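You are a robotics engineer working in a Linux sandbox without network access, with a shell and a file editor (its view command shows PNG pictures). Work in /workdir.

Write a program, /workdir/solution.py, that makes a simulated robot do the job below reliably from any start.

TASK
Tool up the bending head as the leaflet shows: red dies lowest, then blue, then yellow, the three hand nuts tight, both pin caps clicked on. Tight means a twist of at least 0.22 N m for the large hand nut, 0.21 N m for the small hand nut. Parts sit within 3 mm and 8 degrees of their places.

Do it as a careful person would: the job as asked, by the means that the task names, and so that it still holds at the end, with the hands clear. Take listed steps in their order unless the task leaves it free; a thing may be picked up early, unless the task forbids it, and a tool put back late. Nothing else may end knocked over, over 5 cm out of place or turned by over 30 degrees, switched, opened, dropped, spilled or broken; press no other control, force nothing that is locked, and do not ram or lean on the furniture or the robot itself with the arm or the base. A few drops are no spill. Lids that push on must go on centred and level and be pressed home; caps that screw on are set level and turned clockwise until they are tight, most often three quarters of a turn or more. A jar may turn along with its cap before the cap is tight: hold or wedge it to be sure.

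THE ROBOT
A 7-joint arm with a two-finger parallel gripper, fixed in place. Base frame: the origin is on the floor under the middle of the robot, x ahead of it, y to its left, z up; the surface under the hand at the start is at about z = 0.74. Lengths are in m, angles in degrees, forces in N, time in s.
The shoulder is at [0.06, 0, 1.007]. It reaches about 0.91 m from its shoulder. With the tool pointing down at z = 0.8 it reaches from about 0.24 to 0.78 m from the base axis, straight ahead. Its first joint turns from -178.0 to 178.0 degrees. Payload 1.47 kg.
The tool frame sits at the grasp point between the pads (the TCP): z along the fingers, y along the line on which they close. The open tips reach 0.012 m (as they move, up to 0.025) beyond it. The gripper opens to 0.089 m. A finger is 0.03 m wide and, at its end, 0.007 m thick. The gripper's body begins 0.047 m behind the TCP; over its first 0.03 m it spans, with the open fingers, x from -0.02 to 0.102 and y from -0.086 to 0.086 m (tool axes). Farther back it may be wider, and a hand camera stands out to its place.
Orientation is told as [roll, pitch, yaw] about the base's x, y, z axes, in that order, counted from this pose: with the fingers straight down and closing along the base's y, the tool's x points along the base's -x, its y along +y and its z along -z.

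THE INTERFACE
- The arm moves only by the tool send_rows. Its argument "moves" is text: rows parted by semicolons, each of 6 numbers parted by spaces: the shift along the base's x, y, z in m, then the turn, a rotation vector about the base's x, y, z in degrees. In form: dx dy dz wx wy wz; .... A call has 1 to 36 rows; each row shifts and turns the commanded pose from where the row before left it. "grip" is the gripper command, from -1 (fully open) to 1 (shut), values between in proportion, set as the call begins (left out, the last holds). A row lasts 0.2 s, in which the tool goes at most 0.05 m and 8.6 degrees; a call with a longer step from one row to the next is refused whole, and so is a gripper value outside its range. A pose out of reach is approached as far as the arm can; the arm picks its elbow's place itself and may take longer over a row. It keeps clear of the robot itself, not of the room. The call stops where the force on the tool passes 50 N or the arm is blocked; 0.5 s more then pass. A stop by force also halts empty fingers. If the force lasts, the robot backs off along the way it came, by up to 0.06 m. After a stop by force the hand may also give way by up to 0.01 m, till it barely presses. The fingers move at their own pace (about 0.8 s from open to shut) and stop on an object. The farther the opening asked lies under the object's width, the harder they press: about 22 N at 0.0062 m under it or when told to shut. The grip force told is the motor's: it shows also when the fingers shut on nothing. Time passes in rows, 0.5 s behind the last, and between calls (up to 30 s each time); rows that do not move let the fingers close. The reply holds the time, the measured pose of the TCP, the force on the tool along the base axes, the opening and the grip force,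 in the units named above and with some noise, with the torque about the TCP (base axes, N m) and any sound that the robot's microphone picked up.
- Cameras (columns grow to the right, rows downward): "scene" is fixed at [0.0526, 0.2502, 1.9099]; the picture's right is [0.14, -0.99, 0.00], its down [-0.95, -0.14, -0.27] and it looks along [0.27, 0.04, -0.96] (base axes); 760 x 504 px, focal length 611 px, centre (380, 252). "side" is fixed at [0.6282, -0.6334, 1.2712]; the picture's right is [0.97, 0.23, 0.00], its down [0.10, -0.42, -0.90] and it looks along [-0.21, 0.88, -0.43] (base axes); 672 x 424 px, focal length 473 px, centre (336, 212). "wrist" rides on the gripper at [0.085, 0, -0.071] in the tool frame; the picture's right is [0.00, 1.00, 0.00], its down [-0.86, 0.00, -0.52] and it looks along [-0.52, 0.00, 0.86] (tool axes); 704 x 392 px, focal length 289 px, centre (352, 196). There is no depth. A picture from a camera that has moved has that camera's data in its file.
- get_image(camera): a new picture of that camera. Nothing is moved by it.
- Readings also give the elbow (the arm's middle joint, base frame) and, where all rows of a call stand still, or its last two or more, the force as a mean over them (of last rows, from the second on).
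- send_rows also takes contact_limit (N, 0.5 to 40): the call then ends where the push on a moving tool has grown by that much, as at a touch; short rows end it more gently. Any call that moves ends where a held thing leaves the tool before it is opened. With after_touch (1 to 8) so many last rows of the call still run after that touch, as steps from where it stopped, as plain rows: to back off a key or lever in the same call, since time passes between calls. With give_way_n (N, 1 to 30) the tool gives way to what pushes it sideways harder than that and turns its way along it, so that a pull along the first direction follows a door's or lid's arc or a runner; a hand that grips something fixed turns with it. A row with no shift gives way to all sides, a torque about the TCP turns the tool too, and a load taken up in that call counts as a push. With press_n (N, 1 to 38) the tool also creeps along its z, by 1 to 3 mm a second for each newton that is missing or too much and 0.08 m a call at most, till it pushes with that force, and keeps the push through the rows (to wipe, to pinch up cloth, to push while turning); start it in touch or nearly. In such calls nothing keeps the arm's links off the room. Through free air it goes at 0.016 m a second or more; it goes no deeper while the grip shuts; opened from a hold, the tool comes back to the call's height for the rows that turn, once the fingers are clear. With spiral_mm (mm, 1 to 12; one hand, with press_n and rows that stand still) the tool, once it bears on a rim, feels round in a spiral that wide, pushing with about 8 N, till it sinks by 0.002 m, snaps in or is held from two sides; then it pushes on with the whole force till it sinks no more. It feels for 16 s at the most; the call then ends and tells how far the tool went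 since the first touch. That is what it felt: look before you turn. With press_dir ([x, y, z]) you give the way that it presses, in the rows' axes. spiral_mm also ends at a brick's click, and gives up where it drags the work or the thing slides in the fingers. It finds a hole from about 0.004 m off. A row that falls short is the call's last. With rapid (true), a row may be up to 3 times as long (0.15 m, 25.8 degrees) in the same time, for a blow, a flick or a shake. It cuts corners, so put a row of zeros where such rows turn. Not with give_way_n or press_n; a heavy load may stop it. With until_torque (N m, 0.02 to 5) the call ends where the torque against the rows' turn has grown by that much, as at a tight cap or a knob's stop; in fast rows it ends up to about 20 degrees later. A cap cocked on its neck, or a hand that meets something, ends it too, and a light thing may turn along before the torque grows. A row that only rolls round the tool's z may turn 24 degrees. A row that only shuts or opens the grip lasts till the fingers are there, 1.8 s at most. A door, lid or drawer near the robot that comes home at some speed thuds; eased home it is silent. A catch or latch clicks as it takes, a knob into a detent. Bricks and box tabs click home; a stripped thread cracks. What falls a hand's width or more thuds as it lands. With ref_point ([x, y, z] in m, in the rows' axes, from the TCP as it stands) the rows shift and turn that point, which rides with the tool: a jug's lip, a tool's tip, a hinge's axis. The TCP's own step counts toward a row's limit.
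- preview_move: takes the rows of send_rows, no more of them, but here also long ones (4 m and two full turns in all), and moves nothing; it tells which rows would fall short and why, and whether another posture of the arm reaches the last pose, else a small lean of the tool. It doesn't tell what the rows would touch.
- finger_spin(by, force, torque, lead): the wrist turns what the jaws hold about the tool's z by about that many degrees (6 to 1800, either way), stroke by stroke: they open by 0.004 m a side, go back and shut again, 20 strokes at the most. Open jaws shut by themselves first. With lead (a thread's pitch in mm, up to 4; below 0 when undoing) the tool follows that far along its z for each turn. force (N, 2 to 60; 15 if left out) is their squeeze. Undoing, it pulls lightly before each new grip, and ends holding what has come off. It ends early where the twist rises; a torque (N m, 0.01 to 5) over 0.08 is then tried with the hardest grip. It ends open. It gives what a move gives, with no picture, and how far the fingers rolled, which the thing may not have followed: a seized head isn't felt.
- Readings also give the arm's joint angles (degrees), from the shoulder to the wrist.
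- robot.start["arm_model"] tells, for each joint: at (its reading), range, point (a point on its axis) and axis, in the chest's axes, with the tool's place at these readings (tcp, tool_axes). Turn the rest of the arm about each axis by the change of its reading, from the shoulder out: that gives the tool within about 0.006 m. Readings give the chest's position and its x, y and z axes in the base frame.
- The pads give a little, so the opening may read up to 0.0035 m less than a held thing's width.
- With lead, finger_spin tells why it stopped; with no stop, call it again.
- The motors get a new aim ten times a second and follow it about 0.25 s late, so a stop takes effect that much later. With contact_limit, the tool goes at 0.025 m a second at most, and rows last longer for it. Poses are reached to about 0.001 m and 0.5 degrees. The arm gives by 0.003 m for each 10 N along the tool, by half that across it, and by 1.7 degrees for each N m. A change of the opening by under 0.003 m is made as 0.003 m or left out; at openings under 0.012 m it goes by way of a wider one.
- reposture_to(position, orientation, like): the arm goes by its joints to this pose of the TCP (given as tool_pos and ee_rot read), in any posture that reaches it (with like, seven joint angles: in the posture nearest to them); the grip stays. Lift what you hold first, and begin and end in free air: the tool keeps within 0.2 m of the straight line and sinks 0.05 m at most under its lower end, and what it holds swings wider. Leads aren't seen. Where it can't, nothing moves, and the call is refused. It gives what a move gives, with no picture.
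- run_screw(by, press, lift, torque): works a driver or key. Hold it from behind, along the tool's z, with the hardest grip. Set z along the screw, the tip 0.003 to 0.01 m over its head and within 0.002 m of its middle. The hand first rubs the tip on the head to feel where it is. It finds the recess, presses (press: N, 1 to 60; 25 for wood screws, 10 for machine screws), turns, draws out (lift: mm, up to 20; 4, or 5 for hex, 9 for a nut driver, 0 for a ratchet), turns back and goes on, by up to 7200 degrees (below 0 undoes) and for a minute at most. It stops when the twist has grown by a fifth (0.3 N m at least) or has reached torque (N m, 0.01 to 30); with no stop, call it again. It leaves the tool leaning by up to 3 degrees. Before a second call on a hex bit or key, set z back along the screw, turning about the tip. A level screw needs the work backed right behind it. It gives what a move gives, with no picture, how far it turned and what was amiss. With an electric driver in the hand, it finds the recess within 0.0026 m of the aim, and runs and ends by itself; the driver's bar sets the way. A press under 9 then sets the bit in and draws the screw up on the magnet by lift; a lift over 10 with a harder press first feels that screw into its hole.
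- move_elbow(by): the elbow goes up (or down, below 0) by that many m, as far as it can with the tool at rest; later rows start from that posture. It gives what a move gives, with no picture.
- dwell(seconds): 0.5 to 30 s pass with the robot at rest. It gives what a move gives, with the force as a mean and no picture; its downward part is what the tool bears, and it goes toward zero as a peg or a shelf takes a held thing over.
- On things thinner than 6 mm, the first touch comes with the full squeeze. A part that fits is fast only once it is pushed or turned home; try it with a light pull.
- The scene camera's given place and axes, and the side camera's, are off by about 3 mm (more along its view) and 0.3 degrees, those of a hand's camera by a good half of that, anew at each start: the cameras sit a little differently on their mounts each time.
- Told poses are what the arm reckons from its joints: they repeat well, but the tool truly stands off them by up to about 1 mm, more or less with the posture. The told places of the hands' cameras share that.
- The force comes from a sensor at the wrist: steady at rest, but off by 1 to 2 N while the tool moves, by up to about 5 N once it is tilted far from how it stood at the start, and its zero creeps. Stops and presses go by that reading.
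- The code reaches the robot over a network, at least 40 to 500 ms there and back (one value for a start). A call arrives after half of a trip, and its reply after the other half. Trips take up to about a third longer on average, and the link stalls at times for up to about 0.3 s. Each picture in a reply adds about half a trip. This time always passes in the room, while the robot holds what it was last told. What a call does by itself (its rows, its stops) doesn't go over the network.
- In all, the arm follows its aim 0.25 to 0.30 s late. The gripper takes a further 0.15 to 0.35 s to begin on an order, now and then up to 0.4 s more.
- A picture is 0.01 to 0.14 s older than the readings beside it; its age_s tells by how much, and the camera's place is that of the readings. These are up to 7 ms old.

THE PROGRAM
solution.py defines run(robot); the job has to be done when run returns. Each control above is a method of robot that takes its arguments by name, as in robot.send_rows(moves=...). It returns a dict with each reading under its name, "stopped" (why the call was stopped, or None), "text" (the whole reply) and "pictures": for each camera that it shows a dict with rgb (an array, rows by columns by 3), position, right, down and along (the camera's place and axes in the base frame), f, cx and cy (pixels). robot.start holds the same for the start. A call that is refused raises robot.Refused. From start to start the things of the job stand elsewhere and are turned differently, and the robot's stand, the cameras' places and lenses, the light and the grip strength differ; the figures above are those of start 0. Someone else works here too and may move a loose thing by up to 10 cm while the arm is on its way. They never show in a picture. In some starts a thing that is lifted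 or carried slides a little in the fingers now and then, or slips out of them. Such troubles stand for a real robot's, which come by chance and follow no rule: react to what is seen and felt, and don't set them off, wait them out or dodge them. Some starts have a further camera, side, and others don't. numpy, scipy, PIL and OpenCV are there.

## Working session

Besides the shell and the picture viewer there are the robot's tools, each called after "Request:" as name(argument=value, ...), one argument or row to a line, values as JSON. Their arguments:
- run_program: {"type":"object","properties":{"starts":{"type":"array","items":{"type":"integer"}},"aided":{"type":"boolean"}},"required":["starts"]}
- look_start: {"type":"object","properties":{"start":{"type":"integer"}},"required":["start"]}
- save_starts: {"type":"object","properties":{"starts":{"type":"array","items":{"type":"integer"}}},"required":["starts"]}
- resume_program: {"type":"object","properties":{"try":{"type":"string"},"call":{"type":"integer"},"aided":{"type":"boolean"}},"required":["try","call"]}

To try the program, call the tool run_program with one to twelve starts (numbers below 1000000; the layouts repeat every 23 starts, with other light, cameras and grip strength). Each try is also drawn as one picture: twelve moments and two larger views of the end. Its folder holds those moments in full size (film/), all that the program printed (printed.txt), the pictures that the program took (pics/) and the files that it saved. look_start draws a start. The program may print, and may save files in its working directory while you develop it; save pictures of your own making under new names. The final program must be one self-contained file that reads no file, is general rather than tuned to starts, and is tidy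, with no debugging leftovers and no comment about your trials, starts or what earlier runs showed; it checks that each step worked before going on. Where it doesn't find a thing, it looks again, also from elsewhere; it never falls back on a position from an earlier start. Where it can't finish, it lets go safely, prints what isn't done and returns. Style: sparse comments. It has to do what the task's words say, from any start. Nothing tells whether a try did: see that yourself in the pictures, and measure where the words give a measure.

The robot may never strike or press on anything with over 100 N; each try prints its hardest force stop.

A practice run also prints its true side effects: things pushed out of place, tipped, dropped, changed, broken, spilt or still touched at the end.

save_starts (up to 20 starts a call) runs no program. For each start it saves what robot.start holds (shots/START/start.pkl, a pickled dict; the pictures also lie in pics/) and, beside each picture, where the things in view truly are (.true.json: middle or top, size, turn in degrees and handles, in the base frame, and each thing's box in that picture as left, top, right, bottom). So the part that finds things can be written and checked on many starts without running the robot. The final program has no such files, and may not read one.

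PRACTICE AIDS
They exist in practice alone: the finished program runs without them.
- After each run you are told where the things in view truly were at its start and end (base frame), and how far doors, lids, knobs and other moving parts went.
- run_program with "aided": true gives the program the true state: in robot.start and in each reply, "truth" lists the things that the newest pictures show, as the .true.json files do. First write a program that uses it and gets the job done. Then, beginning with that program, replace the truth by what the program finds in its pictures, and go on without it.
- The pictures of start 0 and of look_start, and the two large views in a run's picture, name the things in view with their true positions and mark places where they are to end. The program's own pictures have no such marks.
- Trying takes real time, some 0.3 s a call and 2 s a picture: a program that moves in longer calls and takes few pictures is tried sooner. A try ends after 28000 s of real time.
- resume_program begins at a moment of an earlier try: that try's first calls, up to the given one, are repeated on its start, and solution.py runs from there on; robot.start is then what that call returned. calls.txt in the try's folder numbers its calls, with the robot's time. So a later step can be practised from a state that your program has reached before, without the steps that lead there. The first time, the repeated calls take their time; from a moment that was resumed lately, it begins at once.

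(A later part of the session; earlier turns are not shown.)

Request:
run_program(
  starts=[36,37,38,39,40,41,42,43,44,45],
)

```text
start 36: the program ran to its end; ended at 1868 s after 661 calls; force stops 0; side effects: none; picture: runs/027_start36/film.png
truly, at the start (base frame, m): large bend die middle [0.688, 0.293, 0.755], turned -51.0 degrees; medium bend die middle [0.374, 0.29, 0.753], turned -55.0 degrees; small bend die middle [0.596, 0.377, 0.751], turned -101.0 degrees; large clamp die middle [0.43, 0.475, 0.755], turned -120.0 degrees; medium clamp die middle [0.477, 0.638, 0.753], turned 75.0 degrees; small clamp die middle [0.346, 0.555, 0.751], turned -135.0 degrees; large wiper die middle [0.924, -0.054, 0.755], turned 162.0 degrees; medium wiper die middle [0.669, -0.222, 0.753], turned 99.0 degrees; small wiper die middle [0.586, 0.005, 0.751], turned -126.0 degrees; large pressure die middle [0.711, 0.118, 0.755], turned -1.0 degrees; medium pressure die middle [0.84, 0.04, 0.753], turned -139.0 degrees; small pressure die middle [0.764, -0.092, 0.751], turned -109.0 degrees; drive pin middle [0.3, 0.4, 0.799], turned 50.0 degrees; tie bar middle [0.865, 0.138, 0.748], turned -54.0 degrees; small hand nut middle [0.702, -0.017, 0.754], turned 92.0 degrees; large hand nut middle [0.157, 0.323, 0.754], turned -83.0 degrees
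truly, at the end (base frame, m): large bend die middle [0.571, 0.217, 0.795], turned -45.0 degrees; medium bend die middle [0.571, 0.218, 0.823], turned -45.0 degrees; small bend die middle [0.572, 0.218, 0.847], turned -45.0 degrees; large clamp die middle [0.541, 0.27, 0.795], turned -45.0 degrees; medium clamp die middle [0.541, 0.27, 0.823], turned -45.0 degrees; small clamp die middle [0.541, 0.27, 0.847], turned -45.0 degrees; large wiper die middle [0.593, 0.169, 0.795], turned -47.0 degrees; medium wiper die middle [0.593, 0.168, 0.823], turned -45.0 degrees; small wiper die middle [0.592, 0.169, 0.847], turned -45.0 degrees; large pressure die middle [0.544, 0.134, 0.795], turned -45.0 degrees; medium pressure die middle [0.545, 0.134, 0.823], turned -45.0 degrees; small pressure die middle [0.545, 0.134, 0.847], turned -45.0 degrees; drive pin middle [0.587, 0.238, 0.826], turned 4.0 degrees; tie bar middle [0.612, 0.205, 0.866], turned -9.0 degrees; small hand nut middle [0.606, 0.162, 0.871], turned 95.0 degrees; large hand nut middle [0.566, 0.212, 0.887], turned -134.0 degrees
Setback: the red pressure die slipped out of the hand.
Setback: the move was stopped: stopped in row 6: the held thing left the tool; the commanded pose is now the measured one.
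The small hand nut is tight at 0.36 N m.
Setback: the move was stopped: stopped in row 7: the held thing left the tool; the commanded pose is now the measured one.
The large hand nut is tight at 0.36 N m.
The large hand nut is tight at 0.57 N m.
The bending head is tooled up.

start 37: the program ran to its end; ended at 1406 s after 478 calls; force stops 0; side effects: none; picture: runs/027_start37/film.png
truly, at the start (base frame, m): large bend die middle [0.634, 0.171, 0.755], turned -26.0 degrees; medium bend die middle [0.316, 0.386, 0.753], turned -112.0 degrees; small bend die middle [0.461, 0.313, 0.751], turned -113.0 degrees; large clamp die middle [0.674, 0.386, 0.755], turned -42.0 degrees; medium clamp die middle [0.345, 0.527, 0.753], turned 5.0 degrees; small clamp die middle [0.476, 0.411, 0.751], turned 138.0 degrees; large wiper die middle [0.307, 0.0, 0.755], turned 164.0 degrees; medium wiper die middle [0.605, -0.044, 0.753], turned -114.0 degrees; small wiper die middle [0.307, -0.204, 0.751], turned 27.0 degrees; large pressure die middle [0.416, -0.215, 0.755], turned 149.0 degrees; medium pressure die middle [0.331, -0.105, 0.753], turned -174.0 degrees; small pressure die middle [0.469, -0.088, 0.751], turned 40.0 degrees; drive pin middle [0.468, 0.501, 0.799], turned -13.0 degrees; tie bar middle [0.607, -0.161, 0.748], turned 130.0 degrees; small hand nut middle [0.364, 0.173, 0.754], turned 39.0 degrees; large hand nut middle [0.327, 0.085, 0.754], turned 139.0 degrees
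truly, at the end (base frame, m): large bend die middle [0.508, 0.1, 0.795], turned -89.0 degrees; medium bend die middle [0.508, 0.1, 0.823], turned -89.0 degrees; small bend die middle [0.508, 0.1, 0.847], turned -90.0 degrees; large clamp die middle [0.523, 0.159, 0.795], turned -90.0 degrees; medium clamp die middle [0.523, 0.159, 0.823], turned -90.0 degrees; small clamp die middle [0.524, 0.159, 0.847], turned -90.0 degrees; large wiper die middle [0.488, 0.05, 0.795], turned -89.0 degrees; medium wiper die middle [0.488, 0.051, 0.823], turned -90.0 degrees; small wiper die middle [0.488, 0.051, 0.847], turned -90.0 degrees; large pressure die middle [0.43, 0.06, 0.795], turned -90.0 degrees; medium pressure die middle [0.43, 0.06, 0.823], turned -90.0 degrees; small pressure die middle [0.43, 0.06, 0.847], turned -90.0 degrees; drive pin middle [0.533, 0.103, 0.826], turned -43.0 degrees; tie bar middle [0.528, 0.063, 0.866], turned 126.0 degrees; small hand nut middle [0.493, 0.036, 0.871], turned -18.0 degrees; large hand nut middle [0.555, 0.025, 0.888], turned 64.0 degrees
Setback: the blue wiper die was not gripped.
The small hand nut is tight at 0.34 N m.
The large hand nut is tight at 0.38 N m.
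The large hand nut is tight at 0.48 N m.
The bending head is tooled up.

start 38: the program ran to its end; ended at 1488 s after 454 calls; force stops 0; side effects: none; picture: runs/027_start38/film.png
truly, at the start (base frame, m): large bend die middle [0.241, 0.518, 0.755], turned -40.0 degrees; medium bend die middle [0.064, 0.552, 0.753], turned 34.0 degrees; small bend die middle [-0.032, 0.707, 0.751], turned 82.0 degrees; large clamp die middle [0.203, 0.643, 0.755], turned -141.0 degrees; medium clamp die middle [0.174, 0.41, 0.753], turned -103.0 degrees; small clamp die middle [-0.003, 0.475, 0.751], turned 41.0 degrees; large wiper die middle [0.602, 0.219, 0.755], turned -82.0 degrees; medium wiper die middle [0.536, 0.497, 0.753], turned -50.0 degrees; small wiper die middle [0.634, -0.002, 0.751], turned -2.0 degrees; large pressure die middle [0.47, 0.222, 0.755], turned -78.0 degrees; medium pressure die middle [0.568, 0.318, 0.753], turned 46.0 degrees; small pressure die middle [0.526, 0.066, 0.751], turned 70.0 degrees; drive pin middle [0.179, 0.74, 0.799], turned 23.0 degrees; tie bar middle [0.743, 0.24, 0.748], turned 17.0 degrees; small hand nut middle [0.244, 0.23, 0.754], turned 157.0 degrees; large hand nut middle [0.38, 0.186, 0.754], turned 148.0 degrees
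truly, at the end (base frame, m): large bend die middle [0.395, 0.394, 0.795], turned -45.0 degrees; medium bend die middle [0.395, 0.394, 0.823], turned -45.0 degrees; small bend die middle [0.395, 0.395, 0.847], turned -45.0 degrees; large clamp die middle [0.364, 0.447, 0.795], turned -45.0 degrees; medium clamp die middle [0.364, 0.446, 0.823], turned -45.0 degrees; small clamp die middle [0.364, 0.447, 0.847], turned -46.0 degrees; large wiper die middle [0.416, 0.345, 0.795], turned -45.0 degrees; medium wiper die middle [0.416, 0.345, 0.823], turned -45.0 degrees; small wiper die middle [0.416, 0.345, 0.847], turned -45.0 degrees; large pressure die middle [0.368, 0.31, 0.795], turned -45.0 degrees; medium pressure die middle [0.367, 0.311, 0.823], turned -45.0 degrees; small pressure die middle [0.368, 0.311, 0.847], turned -45.0 degrees; drive pin middle [0.41, 0.415, 0.826], turned 2.0 degrees; tie bar middle [0.435, 0.382, 0.866], turned 171.0 degrees; small hand nut middle [0.429, 0.339, 0.871], turned 92.0 degrees; large hand nut middle [0.389, 0.389, 0.887], turned 167.0 degrees
The small hand nut is tight at 0.38 N m.
The large hand nut is tight at 0.34 N m.
The large hand nut is tight at 0.45 N m.
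The bending head is tooled up.

start 39: the program ran to its end; ended at 1635 s after 578 calls; force stops 0; side effects: none; picture: runs/027_start39/film.png
truly, at the start (base frame, m): large bend die middle [0.333, 0.488, 0.755], turned 174.0 degrees; medium bend die middle [0.219, 0.361, 0.753], turned -65.0 degrees; small bend die middle [0.593, 0.443, 0.751], turned 163.0 degrees; large clamp die middle [0.173, 0.497, 0.755], turned -79.0 degrees; medium clamp die middle [0.329, 0.258, 0.753], turned 79.0 degrees; small clamp die middle [0.387, 0.701, 0.751], turned 65.0 degrees; large wiper die middle [0.812, 0.174, 0.755], turned 124.0 degrees; medium wiper die middle [0.803, 0.346, 0.753], turned -58.0 degrees; small wiper die middle [0.56, 0.104, 0.751], turned 74.0 degrees; large pressure die middle [0.61, -0.084, 0.755], turned -55.0 degrees; medium pressure die middle [0.675, -0.022, 0.753], turned 55.0 degrees; small pressure die middle [0.767, 0.052, 0.751], turned -164.0 degrees; drive pin middle [0.259, 0.609, 0.799], turned 53.0 degrees; tie bar middle [0.682, 0.206, 0.748], turned -75.0 degrees; small hand nut middle [0.397, 0.288, 0.754], turned 9.0 degrees; large hand nut middle [0.493, 0.149, 0.754], turned -168.0 degrees
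truly, at the end (base frame, m): large bend die middle [0.536, 0.324, 0.795], turned -45.0 degrees; medium bend die middle [0.536, 0.324, 0.823], turned -44.0 degrees; small bend die middle [0.536, 0.324, 0.847], turned -45.0 degrees; large clamp die middle [0.505, 0.376, 0.795], turned -45.0 degrees; medium clamp die middle [0.504, 0.376, 0.823], turned -45.0 degrees; small clamp die middle [0.505, 0.377, 0.847], turned -45.0 degrees; large wiper die middle [0.557, 0.275, 0.795], turned -45.0 degrees; medium wiper die middle [0.557, 0.275, 0.823], turned -45.0 degrees; small wiper die middle [0.557, 0.275, 0.847], turned -45.0 degrees; large pressure die middle [0.509, 0.241, 0.795], turned -45.0 degrees; medium pressure die middle [0.509, 0.24, 0.823], turned -45.0 degrees; small pressure die middle [0.509, 0.241, 0.847], turned -45.0 degrees; drive pin middle [0.552, 0.344, 0.826], turned 38.0 degrees; tie bar middle [0.577, 0.312, 0.866], turned -9.0 degrees; small hand nut middle [0.571, 0.268, 0.871], turned -87.0 degrees; large hand nut middle [0.53, 0.318, 0.887], turned 170.0 degrees
Setback: the red clamp die is not on its seat.
The small hand nut is tight at 0.34 N m.
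The large hand nut is tight at 0.40 N m.
The large hand nut is tight at 0.35 N m.
The bending head is tooled up.

start 40: the program ran to its end; ended at 1432 s after 503 calls; force stops 0; side effects: none; picture: runs/027_start40/film.png
truly, at the start (base frame, m): large bend die middle [0.225, 0.432, 0.755], turned -60.0 degrees; medium bend die middle [0.091, 0.398, 0.753], turned -128.0 degrees; small bend die middle [0.524, 0.426, 0.751], turned -172.0 degrees; large clamp die middle [0.032, 0.48, 0.755], turned -45.0 degrees; medium clamp die middle [0.106, 0.56, 0.753], turned -126.0 degrees; small clamp die middle [0.35, 0.553, 0.751], turned -91.0 degrees; large wiper die middle [0.783, 0.232, 0.755], turned -132.0 degrees; medium wiper die middle [0.39, 0.171, 0.753], turned 80.0 degrees; small wiper die middle [0.618, -0.012, 0.751], turned -76.0 degrees; large pressure die middle [0.38, 0.064, 0.755], turned 127.0 degrees; medium pressure die middle [0.648, 0.085, 0.753], turned -73.0 degrees; small pressure die middle [0.87, 0.07, 0.751], turned -106.0 degrees; drive pin middle [0.235, 0.609, 0.799], turned 56.0 degrees; tie bar middle [0.647, 0.3, 0.748], turned -30.0 degrees; small hand nut middle [0.297, 0.23, 0.754], turned -111.0 degrees; large hand nut middle [0.563, 0.16, 0.754], turned -81.0 degrees
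truly, at the end (base frame, m): large bend die middle [0.465, 0.324, 0.795], turned -45.0 degrees; medium bend die middle [0.465, 0.324, 0.823], turned -45.0 degrees; small bend die middle [0.466, 0.324, 0.847], turned -45.0 degrees; large clamp die middle [0.435, 0.376, 0.795], turned -45.0 degrees; medium clamp die middle [0.434, 0.377, 0.823], turned -45.0 degrees; small clamp die middle [0.434, 0.376, 0.847], turned -45.0 degrees; large wiper die middle [0.486, 0.274, 0.795], turned -43.0 degrees; medium wiper die middle [0.487, 0.275, 0.823], turned -45.0 degrees; small wiper die middle [0.486, 0.275, 0.847], turned -45.0 degrees; large pressure die middle [0.439, 0.24, 0.795], turned -44.0 degrees; medium pressure die middle [0.438, 0.241, 0.823], turned -45.0 degrees; small pressure die middle [0.439, 0.241, 0.847], turned -45.0 degrees; drive pin middle [0.481, 0.344, 0.826], turned 41.0 degrees; tie bar middle [0.505, 0.311, 0.866], turned -9.0 degrees; small hand nut middle [0.5, 0.268, 0.871], turned 154.0 degrees; large hand nut middle [0.46, 0.318, 0.887], turned -131.0 degrees
Setback: the red clamp die slipped out of the hand.
The small hand nut is tight at 0.34 N m.
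The large hand nut is tight at 0.45 N m.
The large hand nut is tight at 0.34 N m.
The bending head is tooled up.

start 41: the program ran to its end; ended at 1400 s after 555 calls; force stops 0; side effects: none; picture: runs/027_start41/film.png
truly, at the start (base frame, m): large bend die middle [0.31, 0.332, 0.755], turned -151.0 degrees; medium bend die middle [0.21, 0.518, 0.753], turned -24.0 degrees; small bend die middle [0.146, 0.656, 0.751], turned 39.0 degrees; large clamp die middle [-0.007, 0.652, 0.755], turned -126.0 degrees; medium clamp die middle [0.123, 0.767, 0.753], turned -30.0 degrees; small clamp die middle [0.265, 0.683, 0.751], turned 65.0 degrees; large wiper die middle [0.517, 0.093, 0.755], turned -13.0 degrees; medium wiper die middle [0.495, 0.509, 0.753], turned 99.0 degrees; small wiper die middle [0.437, 0.191, 0.751], turned 155.0 degrees; large pressure die middle [0.689, 0.205, 0.755], turned -30.0 degrees; medium pressure die middle [0.585, 0.14, 0.753], turned -24.0 degrees; small pressure die middle [0.768, 0.333, 0.751], turned 14.0 degrees; drive pin middle [0.08, 0.582, 0.799], turned 29.0 degrees; tie bar middle [0.396, 0.264, 0.748], turned -143.0 degrees; small hand nut middle [0.635, 0.418, 0.754], turned 61.0 degrees; large hand nut middle [0.097, 0.456, 0.754], turned 153.0 degrees
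truly, at the end (base frame, m): large bend die middle [0.394, 0.465, 0.795], turned -45.0 degrees; medium bend die middle [0.395, 0.465, 0.823], turned -44.0 degrees; small bend die middle [0.395, 0.466, 0.847], turned -45.0 degrees; large clamp die middle [0.363, 0.517, 0.795], turned -45.0 degrees; medium clamp die middle [0.364, 0.517, 0.823], turned -45.0 degrees; small clamp die middle [0.363, 0.518, 0.847], turned -45.0 degrees; large wiper die middle [0.415, 0.416, 0.795], turned -45.0 degrees; medium wiper die middle [0.416, 0.416, 0.823], turned -45.0 degrees; small wiper die middle [0.416, 0.416, 0.847], turned -45.0 degrees; large pressure die middle [0.368, 0.382, 0.795], turned -45.0 degrees; medium pressure die middle [0.368, 0.382, 0.823], turned -45.0 degrees; small pressure die middle [0.368, 0.382, 0.847], turned -45.0 degrees; drive pin middle [0.41, 0.485, 0.826], turned -15.0 degrees; tie bar middle [0.396, 0.264, 0.748], turned -143.0 degrees; small hand nut middle [0.635, 0.418, 0.754], turned 61.0 degrees; large hand nut middle [0.097, 0.456, 0.754], turned 153.0 degrees
Setback: the yellow pressure die slipped out of the hand.
Setback: the pin cap is not where it was.
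Setback: the pin cap is not where it was.
Setback: the pin cap is not where it was.
Setback: the pin cap is not where it was.
Setback: the pin cap is not where it was.
Setback: the pin cap is not where it was.
Setback: the pin cap is not where it was.
Setback: the pin cap is not where it was.
Setback: the pin cap is not where it was.
Setback: the pin cap is not where it was.
Giving up: the pin cap could not be fitted.
Not fitted: pin cap, small hand nut, tie bar, large hand nut, large hand nut.

start 42: the program ran to its end; ended at 1914 s after 565 calls; force stops 0; side effects: none; picture: runs/027_start42/film.png
truly, at the start (base frame, m): large bend die middle [-0.002, 0.626, 0.755], turned 145.0 degrees; medium bend die middle [0.241, 0.385, 0.753], turned -107.0 degrees; small bend die middle [0.309, 0.285, 0.751], turned -77.0 degrees; large clamp die middle [0.35, 0.696, 0.755], turned -58.0 degrees; medium clamp die middle [0.348, 0.521, 0.753], turned 148.0 degrees; small clamp die middle [0.133, 0.628, 0.751], turned -21.0 degrees; large wiper die middle [0.567, 0.472, 0.755], turned -85.0 degrees; medium wiper die middle [0.681, 0.359, 0.753], turned 17.0 degrees; small wiper die middle [0.663, 0.161, 0.751], turned -33.0 degrees; large pressure die middle [0.556, -0.025, 0.755], turned 115.0 degrees; medium pressure die middle [0.668, 0.007, 0.753], turned 49.0 degrees; small pressure die middle [0.466, 0.092, 0.751], turned 126.0 degrees; drive pin middle [0.239, 0.643, 0.799], turned 16.0 degrees; tie bar middle [0.831, 0.151, 0.748], turned 18.0 degrees; small hand nut middle [0.325, 0.456, 0.754], turned 36.0 degrees; large hand nut middle [0.494, 0.613, 0.754], turned -45.0 degrees
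truly, at the end (base frame, m): large bend die middle [0.466, 0.394, 0.795], turned -45.0 degrees; medium bend die middle [0.466, 0.394, 0.823], turned -46.0 degrees; small bend die middle [0.466, 0.394, 0.847], turned -46.0 degrees; large clamp die middle [0.435, 0.447, 0.795], turned -45.0 degrees; medium clamp die middle [0.434, 0.447, 0.823], turned -45.0 degrees; small clamp die middle [0.434, 0.447, 0.847], turned -45.0 degrees; large wiper die middle [0.486, 0.345, 0.795], turned -42.0 degrees; medium wiper die middle [0.487, 0.345, 0.823], turned -45.0 degrees; small wiper die middle [0.486, 0.346, 0.847], turned -45.0 degrees; large pressure die middle [0.438, 0.311, 0.795], turned -45.0 degrees; medium pressure die middle [0.438, 0.312, 0.823], turned -45.0 degrees; small pressure die middle [0.439, 0.311, 0.847], turned -45.0 degrees; drive pin middle [0.482, 0.414, 0.826], turned 1.0 degrees; tie bar middle [0.506, 0.382, 0.866], turned 171.0 degrees; small hand nut middle [0.5, 0.339, 0.871], turned -25.0 degrees; large hand nut middle [0.552, 0.375, 0.888], turned -128.0 degrees
Setback: the blue clamp die slipped out of the hand.
The small hand nut is tight at 0.37 N m.
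The large hand nut is tight at 0.41 N m.
The large hand nut is tight at 0.41 N m.
The bending head is tooled up.

start 43: the program ran to its end; ended at 538 s after 312 calls; force stops 0; side effects: none; picture: runs/027_start43/film.png
truly, at the start (base frame, m): large bend die middle [0.604, 0.221, 0.755], turned 8.0 degrees; medium bend die middle [0.499, 0.28, 0.753], turned 124.0 degrees; small bend die middle [0.719, 0.252, 0.751], turned 37.0 degrees; large clamp die middle [0.381, 0.317, 0.755], turned -160.0 degrees; medium clamp die middle [0.741, 0.383, 0.753], turned 131.0 degrees; small clamp die middle [0.571, 0.514, 0.751], turned 21.0 degrees; large wiper die middle [0.733, 0.005, 0.755], turned 37.0 degrees; medium wiper die middle [0.74, -0.212, 0.753], turned -118.0 degrees; small wiper die middle [0.424, -0.088, 0.751], turned 104.0 degrees; large pressure die middle [0.578, -0.153, 0.755], turned 70.0 degrees; medium pressure die middle [0.48, -0.197, 0.753], turned -136.0 degrees; small pressure die middle [0.615, -0.309, 0.751], turned -99.0 degrees; drive pin middle [0.679, 0.462, 0.799], turned 2.0 degrees; tie bar middle [0.494, -0.434, 0.748], turned 79.0 degrees; small hand nut middle [0.493, -0.328, 0.754], turned 35.0 degrees; large hand nut middle [0.452, 0.034, 0.754], turned 103.0 degrees
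truly, at the end (base frame, m): large bend die middle [0.608, 0.051, 0.795], turned -79.0 degrees; medium bend die middle [0.499, 0.28, 0.753], turned 124.0 degrees; small bend die middle [0.719, 0.252, 0.751], turned 37.0 degrees; large clamp die middle [0.381, 0.317, 0.755], turned -160.0 degrees; medium clamp die middle [0.741, 0.383, 0.753], turned 131.0 degrees; small clamp die middle [0.571, 0.514, 0.751], turned 21.0 degrees; large wiper die middle [0.733, 0.005, 0.755], turned 37.0 degrees; medium wiper die middle [0.74, -0.212, 0.753], turned -118.0 degrees; small wiper die middle [0.424, -0.088, 0.751], turned 104.0 degrees; large pressure die middle [0.578, -0.153, 0.755], turned 70.0 degrees; medium pressure die middle [0.48, -0.197, 0.753], turned -136.0 degrees; small pressure die middle [0.615, -0.309, 0.751], turned -99.0 degrees; drive pin middle [0.679, 0.462, 0.799], turned 2.0 degrees; tie bar middle [0.494, -0.434, 0.748], turned 79.0 degrees; small hand nut middle [0.493, -0.328, 0.754], turned 35.0 degrees; large hand nut middle [0.452, 0.034, 0.754], turned 103.0 degrees
Setback: the red bend die is not on its seat.
Setback: the red bend die is not on its seat.
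Setback: the red bend die is not on its seat.
Setback: the red bend die is not on its seat.
Setback: the red bend die is not on its seat.
Setback: the red bend die is not on its seat.
Setback: the red bend die is not on its seat.
Setback: the red bend die is not on its seat.
Setback: the red bend die is not on its seat.
Setback: the red bend die is not on its seat.
Giving up: the red bend die could not be fitted.
Not fitted: red bend die, blue bend die, yellow bend die, drive pin, red clamp die, blue clamp die, yellow clamp die, red wiper die, blue wiper die, yellow wiper die, red pressure die, blue pressure die, yellow pressure die, pin cap, pin cap, small hand nut, tie bar, large hand nut, large hand nut.

start 44: the program ran to its end; ended at 1459 s after 491 calls; force stops 0; side effects: none; picture: runs/027_start44/film.png
truly, at the start (base frame, m): large bend die middle [0.62, 0.349, 0.755], turned -86.0 degrees; medium bend die middle [0.157, 0.349, 0.753], turned -80.0 degrees; small bend die middle [0.252, 0.183, 0.751], turned -7.0 degrees; large clamp die middle [0.31, 0.257, 0.755], turned -90.0 degrees; medium clamp die middle [0.24, 0.401, 0.753], turned 145.0 degrees; small clamp die middle [0.107, 0.574, 0.751], turned 150.0 degrees; large wiper die middle [0.724, -0.137, 0.755], turned 85.0 degrees; medium wiper die middle [0.62, 0.195, 0.753], turned 17.0 degrees; small wiper die middle [0.41, 0.14, 0.751], turned 51.0 degrees; large pressure die middle [0.641, -0.063, 0.755], turned -45.0 degrees; medium pressure die middle [0.84, 0.029, 0.753], turned -102.0 degrees; small pressure die middle [0.676, 0.037, 0.751], turned -41.0 degrees; drive pin middle [0.319, 0.493, 0.799], turned 47.0 degrees; tie bar middle [0.743, 0.113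, 0.748], turned -3.0 degrees; small hand nut middle [0.573, 0.06, 0.754], turned -32.0 degrees; large hand nut middle [0.144, 0.476, 0.754], turned 8.0 degrees
truly, at the end (base frame, m): large bend die middle [0.501, 0.288, 0.795], turned -45.0 degrees; medium bend die middle [0.501, 0.288, 0.823], turned -45.0 degrees; small bend die middle [0.501, 0.288, 0.847], turned -45.0 degrees; large clamp die middle [0.47, 0.341, 0.795], turned -45.0 degrees; medium clamp die middle [0.47, 0.34, 0.823], turned -45.0 degrees; small clamp die middle [0.47, 0.34, 0.847], turned -45.0 degrees; large wiper die middle [0.522, 0.239, 0.795], turned -46.0 degrees; medium wiper die middle [0.522, 0.239, 0.823], turned -45.0 degrees; small wiper die middle [0.522, 0.239, 0.847], turned -45.0 degrees; large pressure die middle [0.473, 0.205, 0.795], turned -44.0 degrees; medium pressure die middle [0.474, 0.205, 0.823], turned -45.0 degrees; small pressure die middle [0.474, 0.205, 0.847], turned -45.0 degrees; drive pin middle [0.516, 0.308, 0.826], turned 33.0 degrees; tie bar middle [0.542, 0.276, 0.866], turned -9.0 degrees; small hand nut middle [0.535, 0.233, 0.871], turned -84.0 degrees; large hand nut middle [0.587, 0.269, 0.888], turned -67.0 degrees
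The small hand nut is tight at 0.41 N m.
The large hand nut is tight at 0.37 N m.
The large hand nut is tight at 0.38 N m.
The bending head is tooled up.

start 45: the program ran to its end; ended at 1351 s after 458 calls; force stops 0; side effects: none; picture: runs/027_start45/film.png
truly, at the start (base frame, m): large bend die middle [0.037, 0.58, 0.755], turned -85.0 degrees; medium bend die middle [0.293, 0.603, 0.753], turned 149.0 degrees; small bend die middle [0.239, 0.686, 0.751], turned -120.0 degrees; large clamp die middle [0.199, 0.555, 0.755], turned 159.0 degrees; medium clamp die middle [0.289, 0.352, 0.753], turned 91.0 degrees; small clamp die middle [0.145, 0.509, 0.751], turned -60.0 degrees; large wiper die middle [0.677, 0.246, 0.755], turned -173.0 degrees; medium wiper die middle [0.564, 0.103, 0.753], turned 32.0 degrees; small wiper die middle [0.626, -0.003, 0.751], turned 50.0 degrees; large pressure die middle [0.419, 0.24, 0.755], turned -167.0 degrees; medium pressure die middle [0.586, 0.292, 0.753], turned 136.0 degrees; small pressure die middle [0.727, 0.114, 0.751], turned 58.0 degrees; drive pin middle [0.166, 0.631, 0.799], turned 39.0 degrees; tie bar middle [0.694, 0.376, 0.748], turned 154.0 degrees; small hand nut middle [0.236, 0.5, 0.754], turned -135.0 degrees; large hand nut middle [0.406, 0.602, 0.754], turned -70.0 degrees
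truly, at the end (base frame, m): large bend die middle [0.43, 0.43, 0.795], turned -45.0 degrees; medium bend die middle [0.43, 0.43, 0.823], turned -45.0 degrees; small bend die middle [0.43, 0.43, 0.847], turned -46.0 degrees; large clamp die middle [0.399, 0.482, 0.795], turned -45.0 degrees; medium clamp die middle [0.399, 0.482, 0.823], turned -46.0 degrees; small clamp die middle [0.399, 0.482, 0.847], turned -45.0 degrees; large wiper die middle [0.451, 0.381, 0.795], turned -46.0 degrees; medium wiper die middle [0.451, 0.381, 0.823], turned -45.0 degrees; small wiper die middle [0.451, 0.381, 0.847], turned -45.0 degrees; large pressure die middle [0.404, 0.346, 0.795], turned -45.0 degrees; medium pressure die middle [0.404, 0.346, 0.823], turned -45.0 degrees; small pressure die middle [0.403, 0.347, 0.847], turned -45.0 degrees; drive pin middle [0.446, 0.45, 0.826], turned 24.0 degrees; tie bar middle [0.47, 0.417, 0.866], turned 171.0 degrees; small hand nut middle [0.465, 0.374, 0.871], turned 154.0 degrees; large hand nut middle [0.424, 0.424, 0.887], turned -74.0 degrees
The small hand nut is tight at 0.44 N m.
The large hand nut is tight at 0.38 N m.
The large hand nut is tight at 0.43 N m.
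The bending head is tooled up.
```

```bash
cd /workdir; ls; wc -l src/*.py; cat src/h_job.py
```

```text
dev
final.sh
lg.sh
mk.sh
n.sh
pics
runs
shots
solution.py
src
start0
tmp
  440 src/a_geom.py
  206 src/b_arm.py
  102 src/c_vision.py
  222 src/d_search.py
  168 src/e_parts.py
  315 src/f_bench.py
  296 src/g_handling.py
  285 src/h_job.py
 2034 total


# ---------------------------------------------------------------- the job

class Job(Handler):
    def __init__(self, robot):
        super().__init__(robot)
        self.steps = leaflet_steps()

    def lower(self, step, end, short):
        """Feed the part down its guide, feeling round for the way in where it catches; True once it is down."""
        arm, seat = self.arm, step.seat[2, 3]
        rim, low = step.rim - seat, short if short else -1.0
        for radius in (0.9, 1.4, 2.0, 1.2, None):
            heights = [(arm.aim - end)[2, 3]]
            while heights[-1] > low:
                slow = rim - 4 < heights[-1] < rim + 5 or heights[-1] < 4
                heights.append(max(low, heights[-1] - (1.5 if slow else 4.5)))
            done = arm.follow([shift(z=z) @ end for z in heights[1:]], contact_limit=5)
            self.check_hold()
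            left = (arm.pose - end)[2, 3]
            if done or left < max(short, step.catch) + 1.8:
                return True
            if radius is None:
                return False
            pressed = shift(z=left - 1.2) @ end
            turns = [(radius * min(1, (k + 4) / 12), np.radians(40 * k)) for k in range(19)]
            arm.follow([pressed, *(shift(r * np.cos(a), r * np.sin(a)) @ pressed for r, a in turns), pressed])

    def bring(self, step):
        """Hold the part just over its guide; returns the tool's pose at the seat and how far short to stop."""
        for _ in range(4):
            fitting = self.fitting(step, self.held.pose, self.width)
            if not fitting:
                break
            goal, short = fitting
            hover = shift(z=step.top + 15 - step.seat[2, 3]) @ goal @ inv(self.held.pose)
            if step.kind == "drive pin":  # beside the hole, which looks much like the tip
                hover = hover @ shift(y=np.copysign(15, hover[:3, 1] @ self.head.pose[:3, 1]))
            self.travel(hover)
            self.check_hold()
            change = self.measure_hold()
            if change is None:
                break
            if np.linalg.norm(change) < 3:
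                end = goal @ inv(self.held.pose)
                self.arm.line(shift(z=step.top + 4 - step.seat[2, 3]) @ end)
                return end, short
        raise Setback(f"the {step.kind} has shifted in the hand")

    def regrip(self, step, thing):
        """Take hold of a part where it hangs on its guide; returns the same as bring."""
        choice = self.choose_grip(thing, step, direct=True)
        if not choice:
            raise Setback(f"the {step.kind} is stuck above its seat")
        self.stand_off(choice)
        self.grasp(thing, choice)
        seat = self.head.pose @ step.seat
        end = shift(z=(seat - thing.pose)[2, 3]) @ self.arm.aim
        return end, self.fitting(step, inv(choice.grip.pose), self.width)[1]

    def withdraw(self):
        hand = apply(self.arm.aim, hand_points(round(self.arm.opening)))
        self.arm.line(shift(z=max(5, self.table + 170 - hand[:, 2].min())) @ self.arm.aim, 15)

    def inspect(self, step):
        """Where the part sits on its guide, seen from above; None if it doesn't show there."""
        goal, shape = self.head.pose @ step.seat, SHAPES[step.kind]
        over, side = shift(*apply(goal, shape.middle)[:2], self.table + 215), bearing(goal[:2, 3] - SHOULDER[:2])
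        poses = [over @ down(heading) @ shift(-50) for heading in (heading_of(self.arm.aim), side + 90, side - 90, side)]
        self.travel(next((T for T in poses if self.posture(T) is not None), poses[-1]))
        view, screens, found = self.view(), [self.head, *self.fitted], []
        yaws = range(0, 60, 12) if shape.folds == 6 else sorted(range(-40, 41, 8), key=abs) if "bend" in step.kind else (0,)
        for height in np.arange(0, step.rim - step.seat[2, 3] + 3, 5):
            for yaw in yaws:
                T, share, _ = align(shape, goal @ flat(0, 0, height, yaw), [view], (1, 1, 2, 0, 0, 4 * (shape.folds < 360)),
                                    (6, 4, 2, 1.5, 1.5), screens)
                found.append(Thing(step.kind, T, share))
            best = max(found, key=lambda thing: thing.score)
            if best.score > 0.85:
                break
        if step.kind.endswith("die"):
            coloured = Plan(view, best.middle, 120).colour_match(shape.probes[:1], np.zeros((1, 2)), best.pose)[0]
            return best if best.score > 0.66 and coloured > 0.5 else None
        return best if best.score > 0.55 else None

    def seated(self, step, thing):
        folds = SHAPES[step.kind].folds
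        off = between(self.head.pose @ step.seat, thing.pose)
        if folds > 2:
            return np.hypot(*off[:2]) < 2.5 and abs(off[2]) < 4
        return np.hypot(*off[:2]) < 2.5 and abs(off[2]) < 2.5 and abs(wrap(off[5], 360 / folds)) < 7

    def square_up(self, step, thing):
        """Pinch a bend die's tab and turn the die so that its hole lies over the one in the plate."""
        arm, seat = self.arm, self.head.pose @ step.seat
        off = between(seat, thing.pose)[5]
        for depth in (13, 10, 7, 5):
            pinch = shift(-10, 45, THICKNESS[step.kind.split()[0]] + tip_depth(36) - depth) @ down(90)
            path = [seat @ turn(z=yaw) @ pinch for yaw in np.linspace(off, 0, int(abs(off) / 3) + 2)]
            if all(self.clearance(T, 47, [self.head]) > 1.5 for T in path):
                break
        arm.grip(47)
        self.travel(shift(z=self.table + 190 - path[0][2, 3]) @ path[0])
        if arm.line(shift(z=25) @ path[0], 15) and arm.arrive(path[0], 5, 3):
            arm.grip(0)
            arm.follow(path + path[-1:])
            arm.grip(43)
        self.withdraw()

    def is_fast(self):
        """Whether the held part resists a light pull."""
        return not self.arm.feel(shift(z=4) @ self.arm.aim, 4, 1)

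    def click_on(self, step, end):
        """Press a cap home, first in the grip and then, if need be, with the finger tips."""
        arm, clicks = self.arm, self.arm.clicks
        arm.feel(shift(z=-6) @ end, 28, 1.5)
        fast = arm.clicks > clicks or arm.line(arm.pose) and self.is_fast()
        self.let_go()
        self.withdraw()
        if not fast:
            top = self.head.pose @ step.seat @ shift(z=18 + tip_depth(0)) @ down(heading_of(inv(self.head.pose) @ arm.aim))
            arm.grip(0)
            self.travel(shift(z=20) @ top)
            arm.feel(shift(z=-12) @ top, 34, 2)
            self.withdraw()
            if arm.clicks == clicks:
                raise Setback(f"the {step.kind} did not click")

    def start_thread(self, step, end):
        """Give the nut a third of a turn; True if the thread has taken it."""
        arm, hold = self.arm, self.held.pose
        nut = shift(z=(arm.pose - end)[2, 3] - 0.3) @ end @ hold
        arm.follow([nut @ flat(0, 0, -a / 240, -a) @ inv(hold) for a in np.arange(7.5, 121, 7.5)], until_torque=0.2)
        return self.is_fast()

    def screw_down(self, step):
        arm, seat = self.arm, self.head.pose @ step.seat
        self.let_go(9)
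        T = shift(*seat[:2, 3], arm.pose[2, 3]) @ down(heading_of(arm.aim))
        arm.follow([T @ turn(z=-a) for a in range(0, 121, 8)])
        for _ in range(4):
            if not arm.spin(360 * THREAD_TURNS / 2 + 60, step.catch / THREAD_TURNS, 0.3):
                break
        twist = self.tighten()
        self.withdraw()
        if twist < 1.2 * TIGHT[step.kind]:
            raise Setback(f"the {step.kind} is not tight")
        print(f"The {step.kind} is tight at {twist:.2f} N m.")

    def tighten(self):
        """Turn the nut on in small steps, well past the twist asked for; returns the twist reached."""
        arm = self.arm
        zero = arm.twist
        arm.grip(0)
        self.width, twists = arm.opening, [0.0]
        while len(twists) < 14 and min(twists[-2:]) < 0.34 and arm.opening < self.width + 1.4:
            arm.follow([arm.aim @ turn(z=1 if twists[-1] > 0.4 else 2)] * 2)
            twists.append(arm.twist - zero)
        self.let_go(9)
        return max(map(min, twists, twists[1:]))

    def put_on(self, step, end, short):
        """Feed the held part onto its guide, make it fast and let go of it."""
        for retry in range(4):
            if retry:
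                end, short = self.bring(step)
            if self.lower(step, end, short) and (step.kind not in TIGHT or self.start_thread(step, end)):
                break
            if not self.arm.feel(shift(z=step.top + 15 - step.seat[2, 3]) @ end, 20):
                self.let_go()
                self.withdraw()
                raise Setback(f"the {step.kind} is jammed")
        else:
            raise Setback(f"the {step.kind} does not go on")
        if step.kind in TIGHT:
            self.screw_down(step)
        elif step.kind == "pin cap":
            self.click_on(step, end)
        else:
            self.let_go()
            self.withdraw()

    def true_up(self, step):
        """Inspect the step's part, and turn it into line if it is a bend die."""
        thing = self.inspect(step)
        for _ in range(3):
            if not thing or "bend" not in step.kind or abs(between(self.head.pose, thing.pose)[5]) < 0.8:
                break
            self.square_up(step, thing)
            thing = self.inspect(step)
        return thing

    def fit(self, step, thing):
        """Fit the step's part, which is the given thing if that is on its guide already."""
        seat = self.head.pose @ step.seat
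        if thing:
            self.strays.pop(step.kind, None)
            if step.catch or (thing.pose - seat)[2, 3] > 2.5:
                self.put_on(step, *self.regrip(step, thing))
        else:
            self.take(step)
            self.put_on(step, *self.bring(step))
        thing = self.true_up(step)
        if not thing or not self.seated(step, thing):
            self.lose(Thing(step.kind, seat))
            raise Setback(f"the {step.kind} is not on its seat")
        self.fitted.append(thing)

    def take_stock(self, step):
        """After a setback: the step's part if it is on its guide. The pin needs the die that it meets first in line."""
        thing = self.inspect(step)
        if not thing and step.kind == "drive pin":
            die = self.fitted.pop()
            try:
                die = self.true_up(self.steps[len(self.fitted)]) or die
            finally:
                self.fitted.append(die)
        return thing

    def recover(self, step):
        """Get the hand empty and clear of things."""
        arm, held = self.arm, self.held
        if held and self.hold_is_lost():
            self.lose(Thing(held.kind, flat(*arm.pose[:2, 3], self.table, 0)), False)
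            self.let_go()
            arm.line(shift(z=max(5, self.table + 120 - arm.aim[2, 3])) @ arm.aim)
        elif held:
            self.set_down(step if step and held.kind == step.kind else None)

    def prepare(self):
        for _ in range(3):
            with self.retrying():
                self.arm.grip(FULL_OPENING)
                self.find_head()
                self.calibrate()
                for plan in self.sweep(self.arm.aim[:3, 3]):
                    self.take_in(plan)
                return
        raise Failure("the bench could not be surveyed")

    def do(self, step):
        self.uses, self.misses, self.before = collections.Counter(), [], None
        for retry in range(10):
            with self.retrying():
                self.recover(step)
                self.before = self.before or self.survey()
                self.fit(step, retry and self.take_stock(step))
                self.wanted = {later.kind for later in self.steps[len(self.fitted):]}
                return
        raise Failure(f"the {step.kind} could not be fitted")

    def stand_down(self):
        """Leave the hand empty and high over the bench."""
        for _ in range(3):
            with self.retrying():
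                self.recover(None)
                break
        with self.retrying():
            if self.held:
                self.arm.feel(shift(z=self.table - self.arm.aim[2, 3]) @ self.arm.aim, 4)
                self.let_go(12)
            self.arm.line(shift(z=max(1, self.table + 290 - self.arm.aim[2, 3])) @ self.arm.aim)

    @contextlib.contextmanager
    def retrying(self):
        try:
            yield
        except (Setback, self.robot.Refused) as setback:
            print(f"Setback: {setback}.")


def run(robot):
    job = Job(robot)
    try:
        job.prepare()
        for step in job.steps:
            job.do(step)
    except Failure as failure:
        print(f"Giving up: {failure}.")
    finally:
        job.stand_down()
        left = [step.kind for step in job.steps[len(job.fitted):]]
        print("Not fitted: " + ", ".join(left) + "." if left else "The bending head is tooled up.")
```

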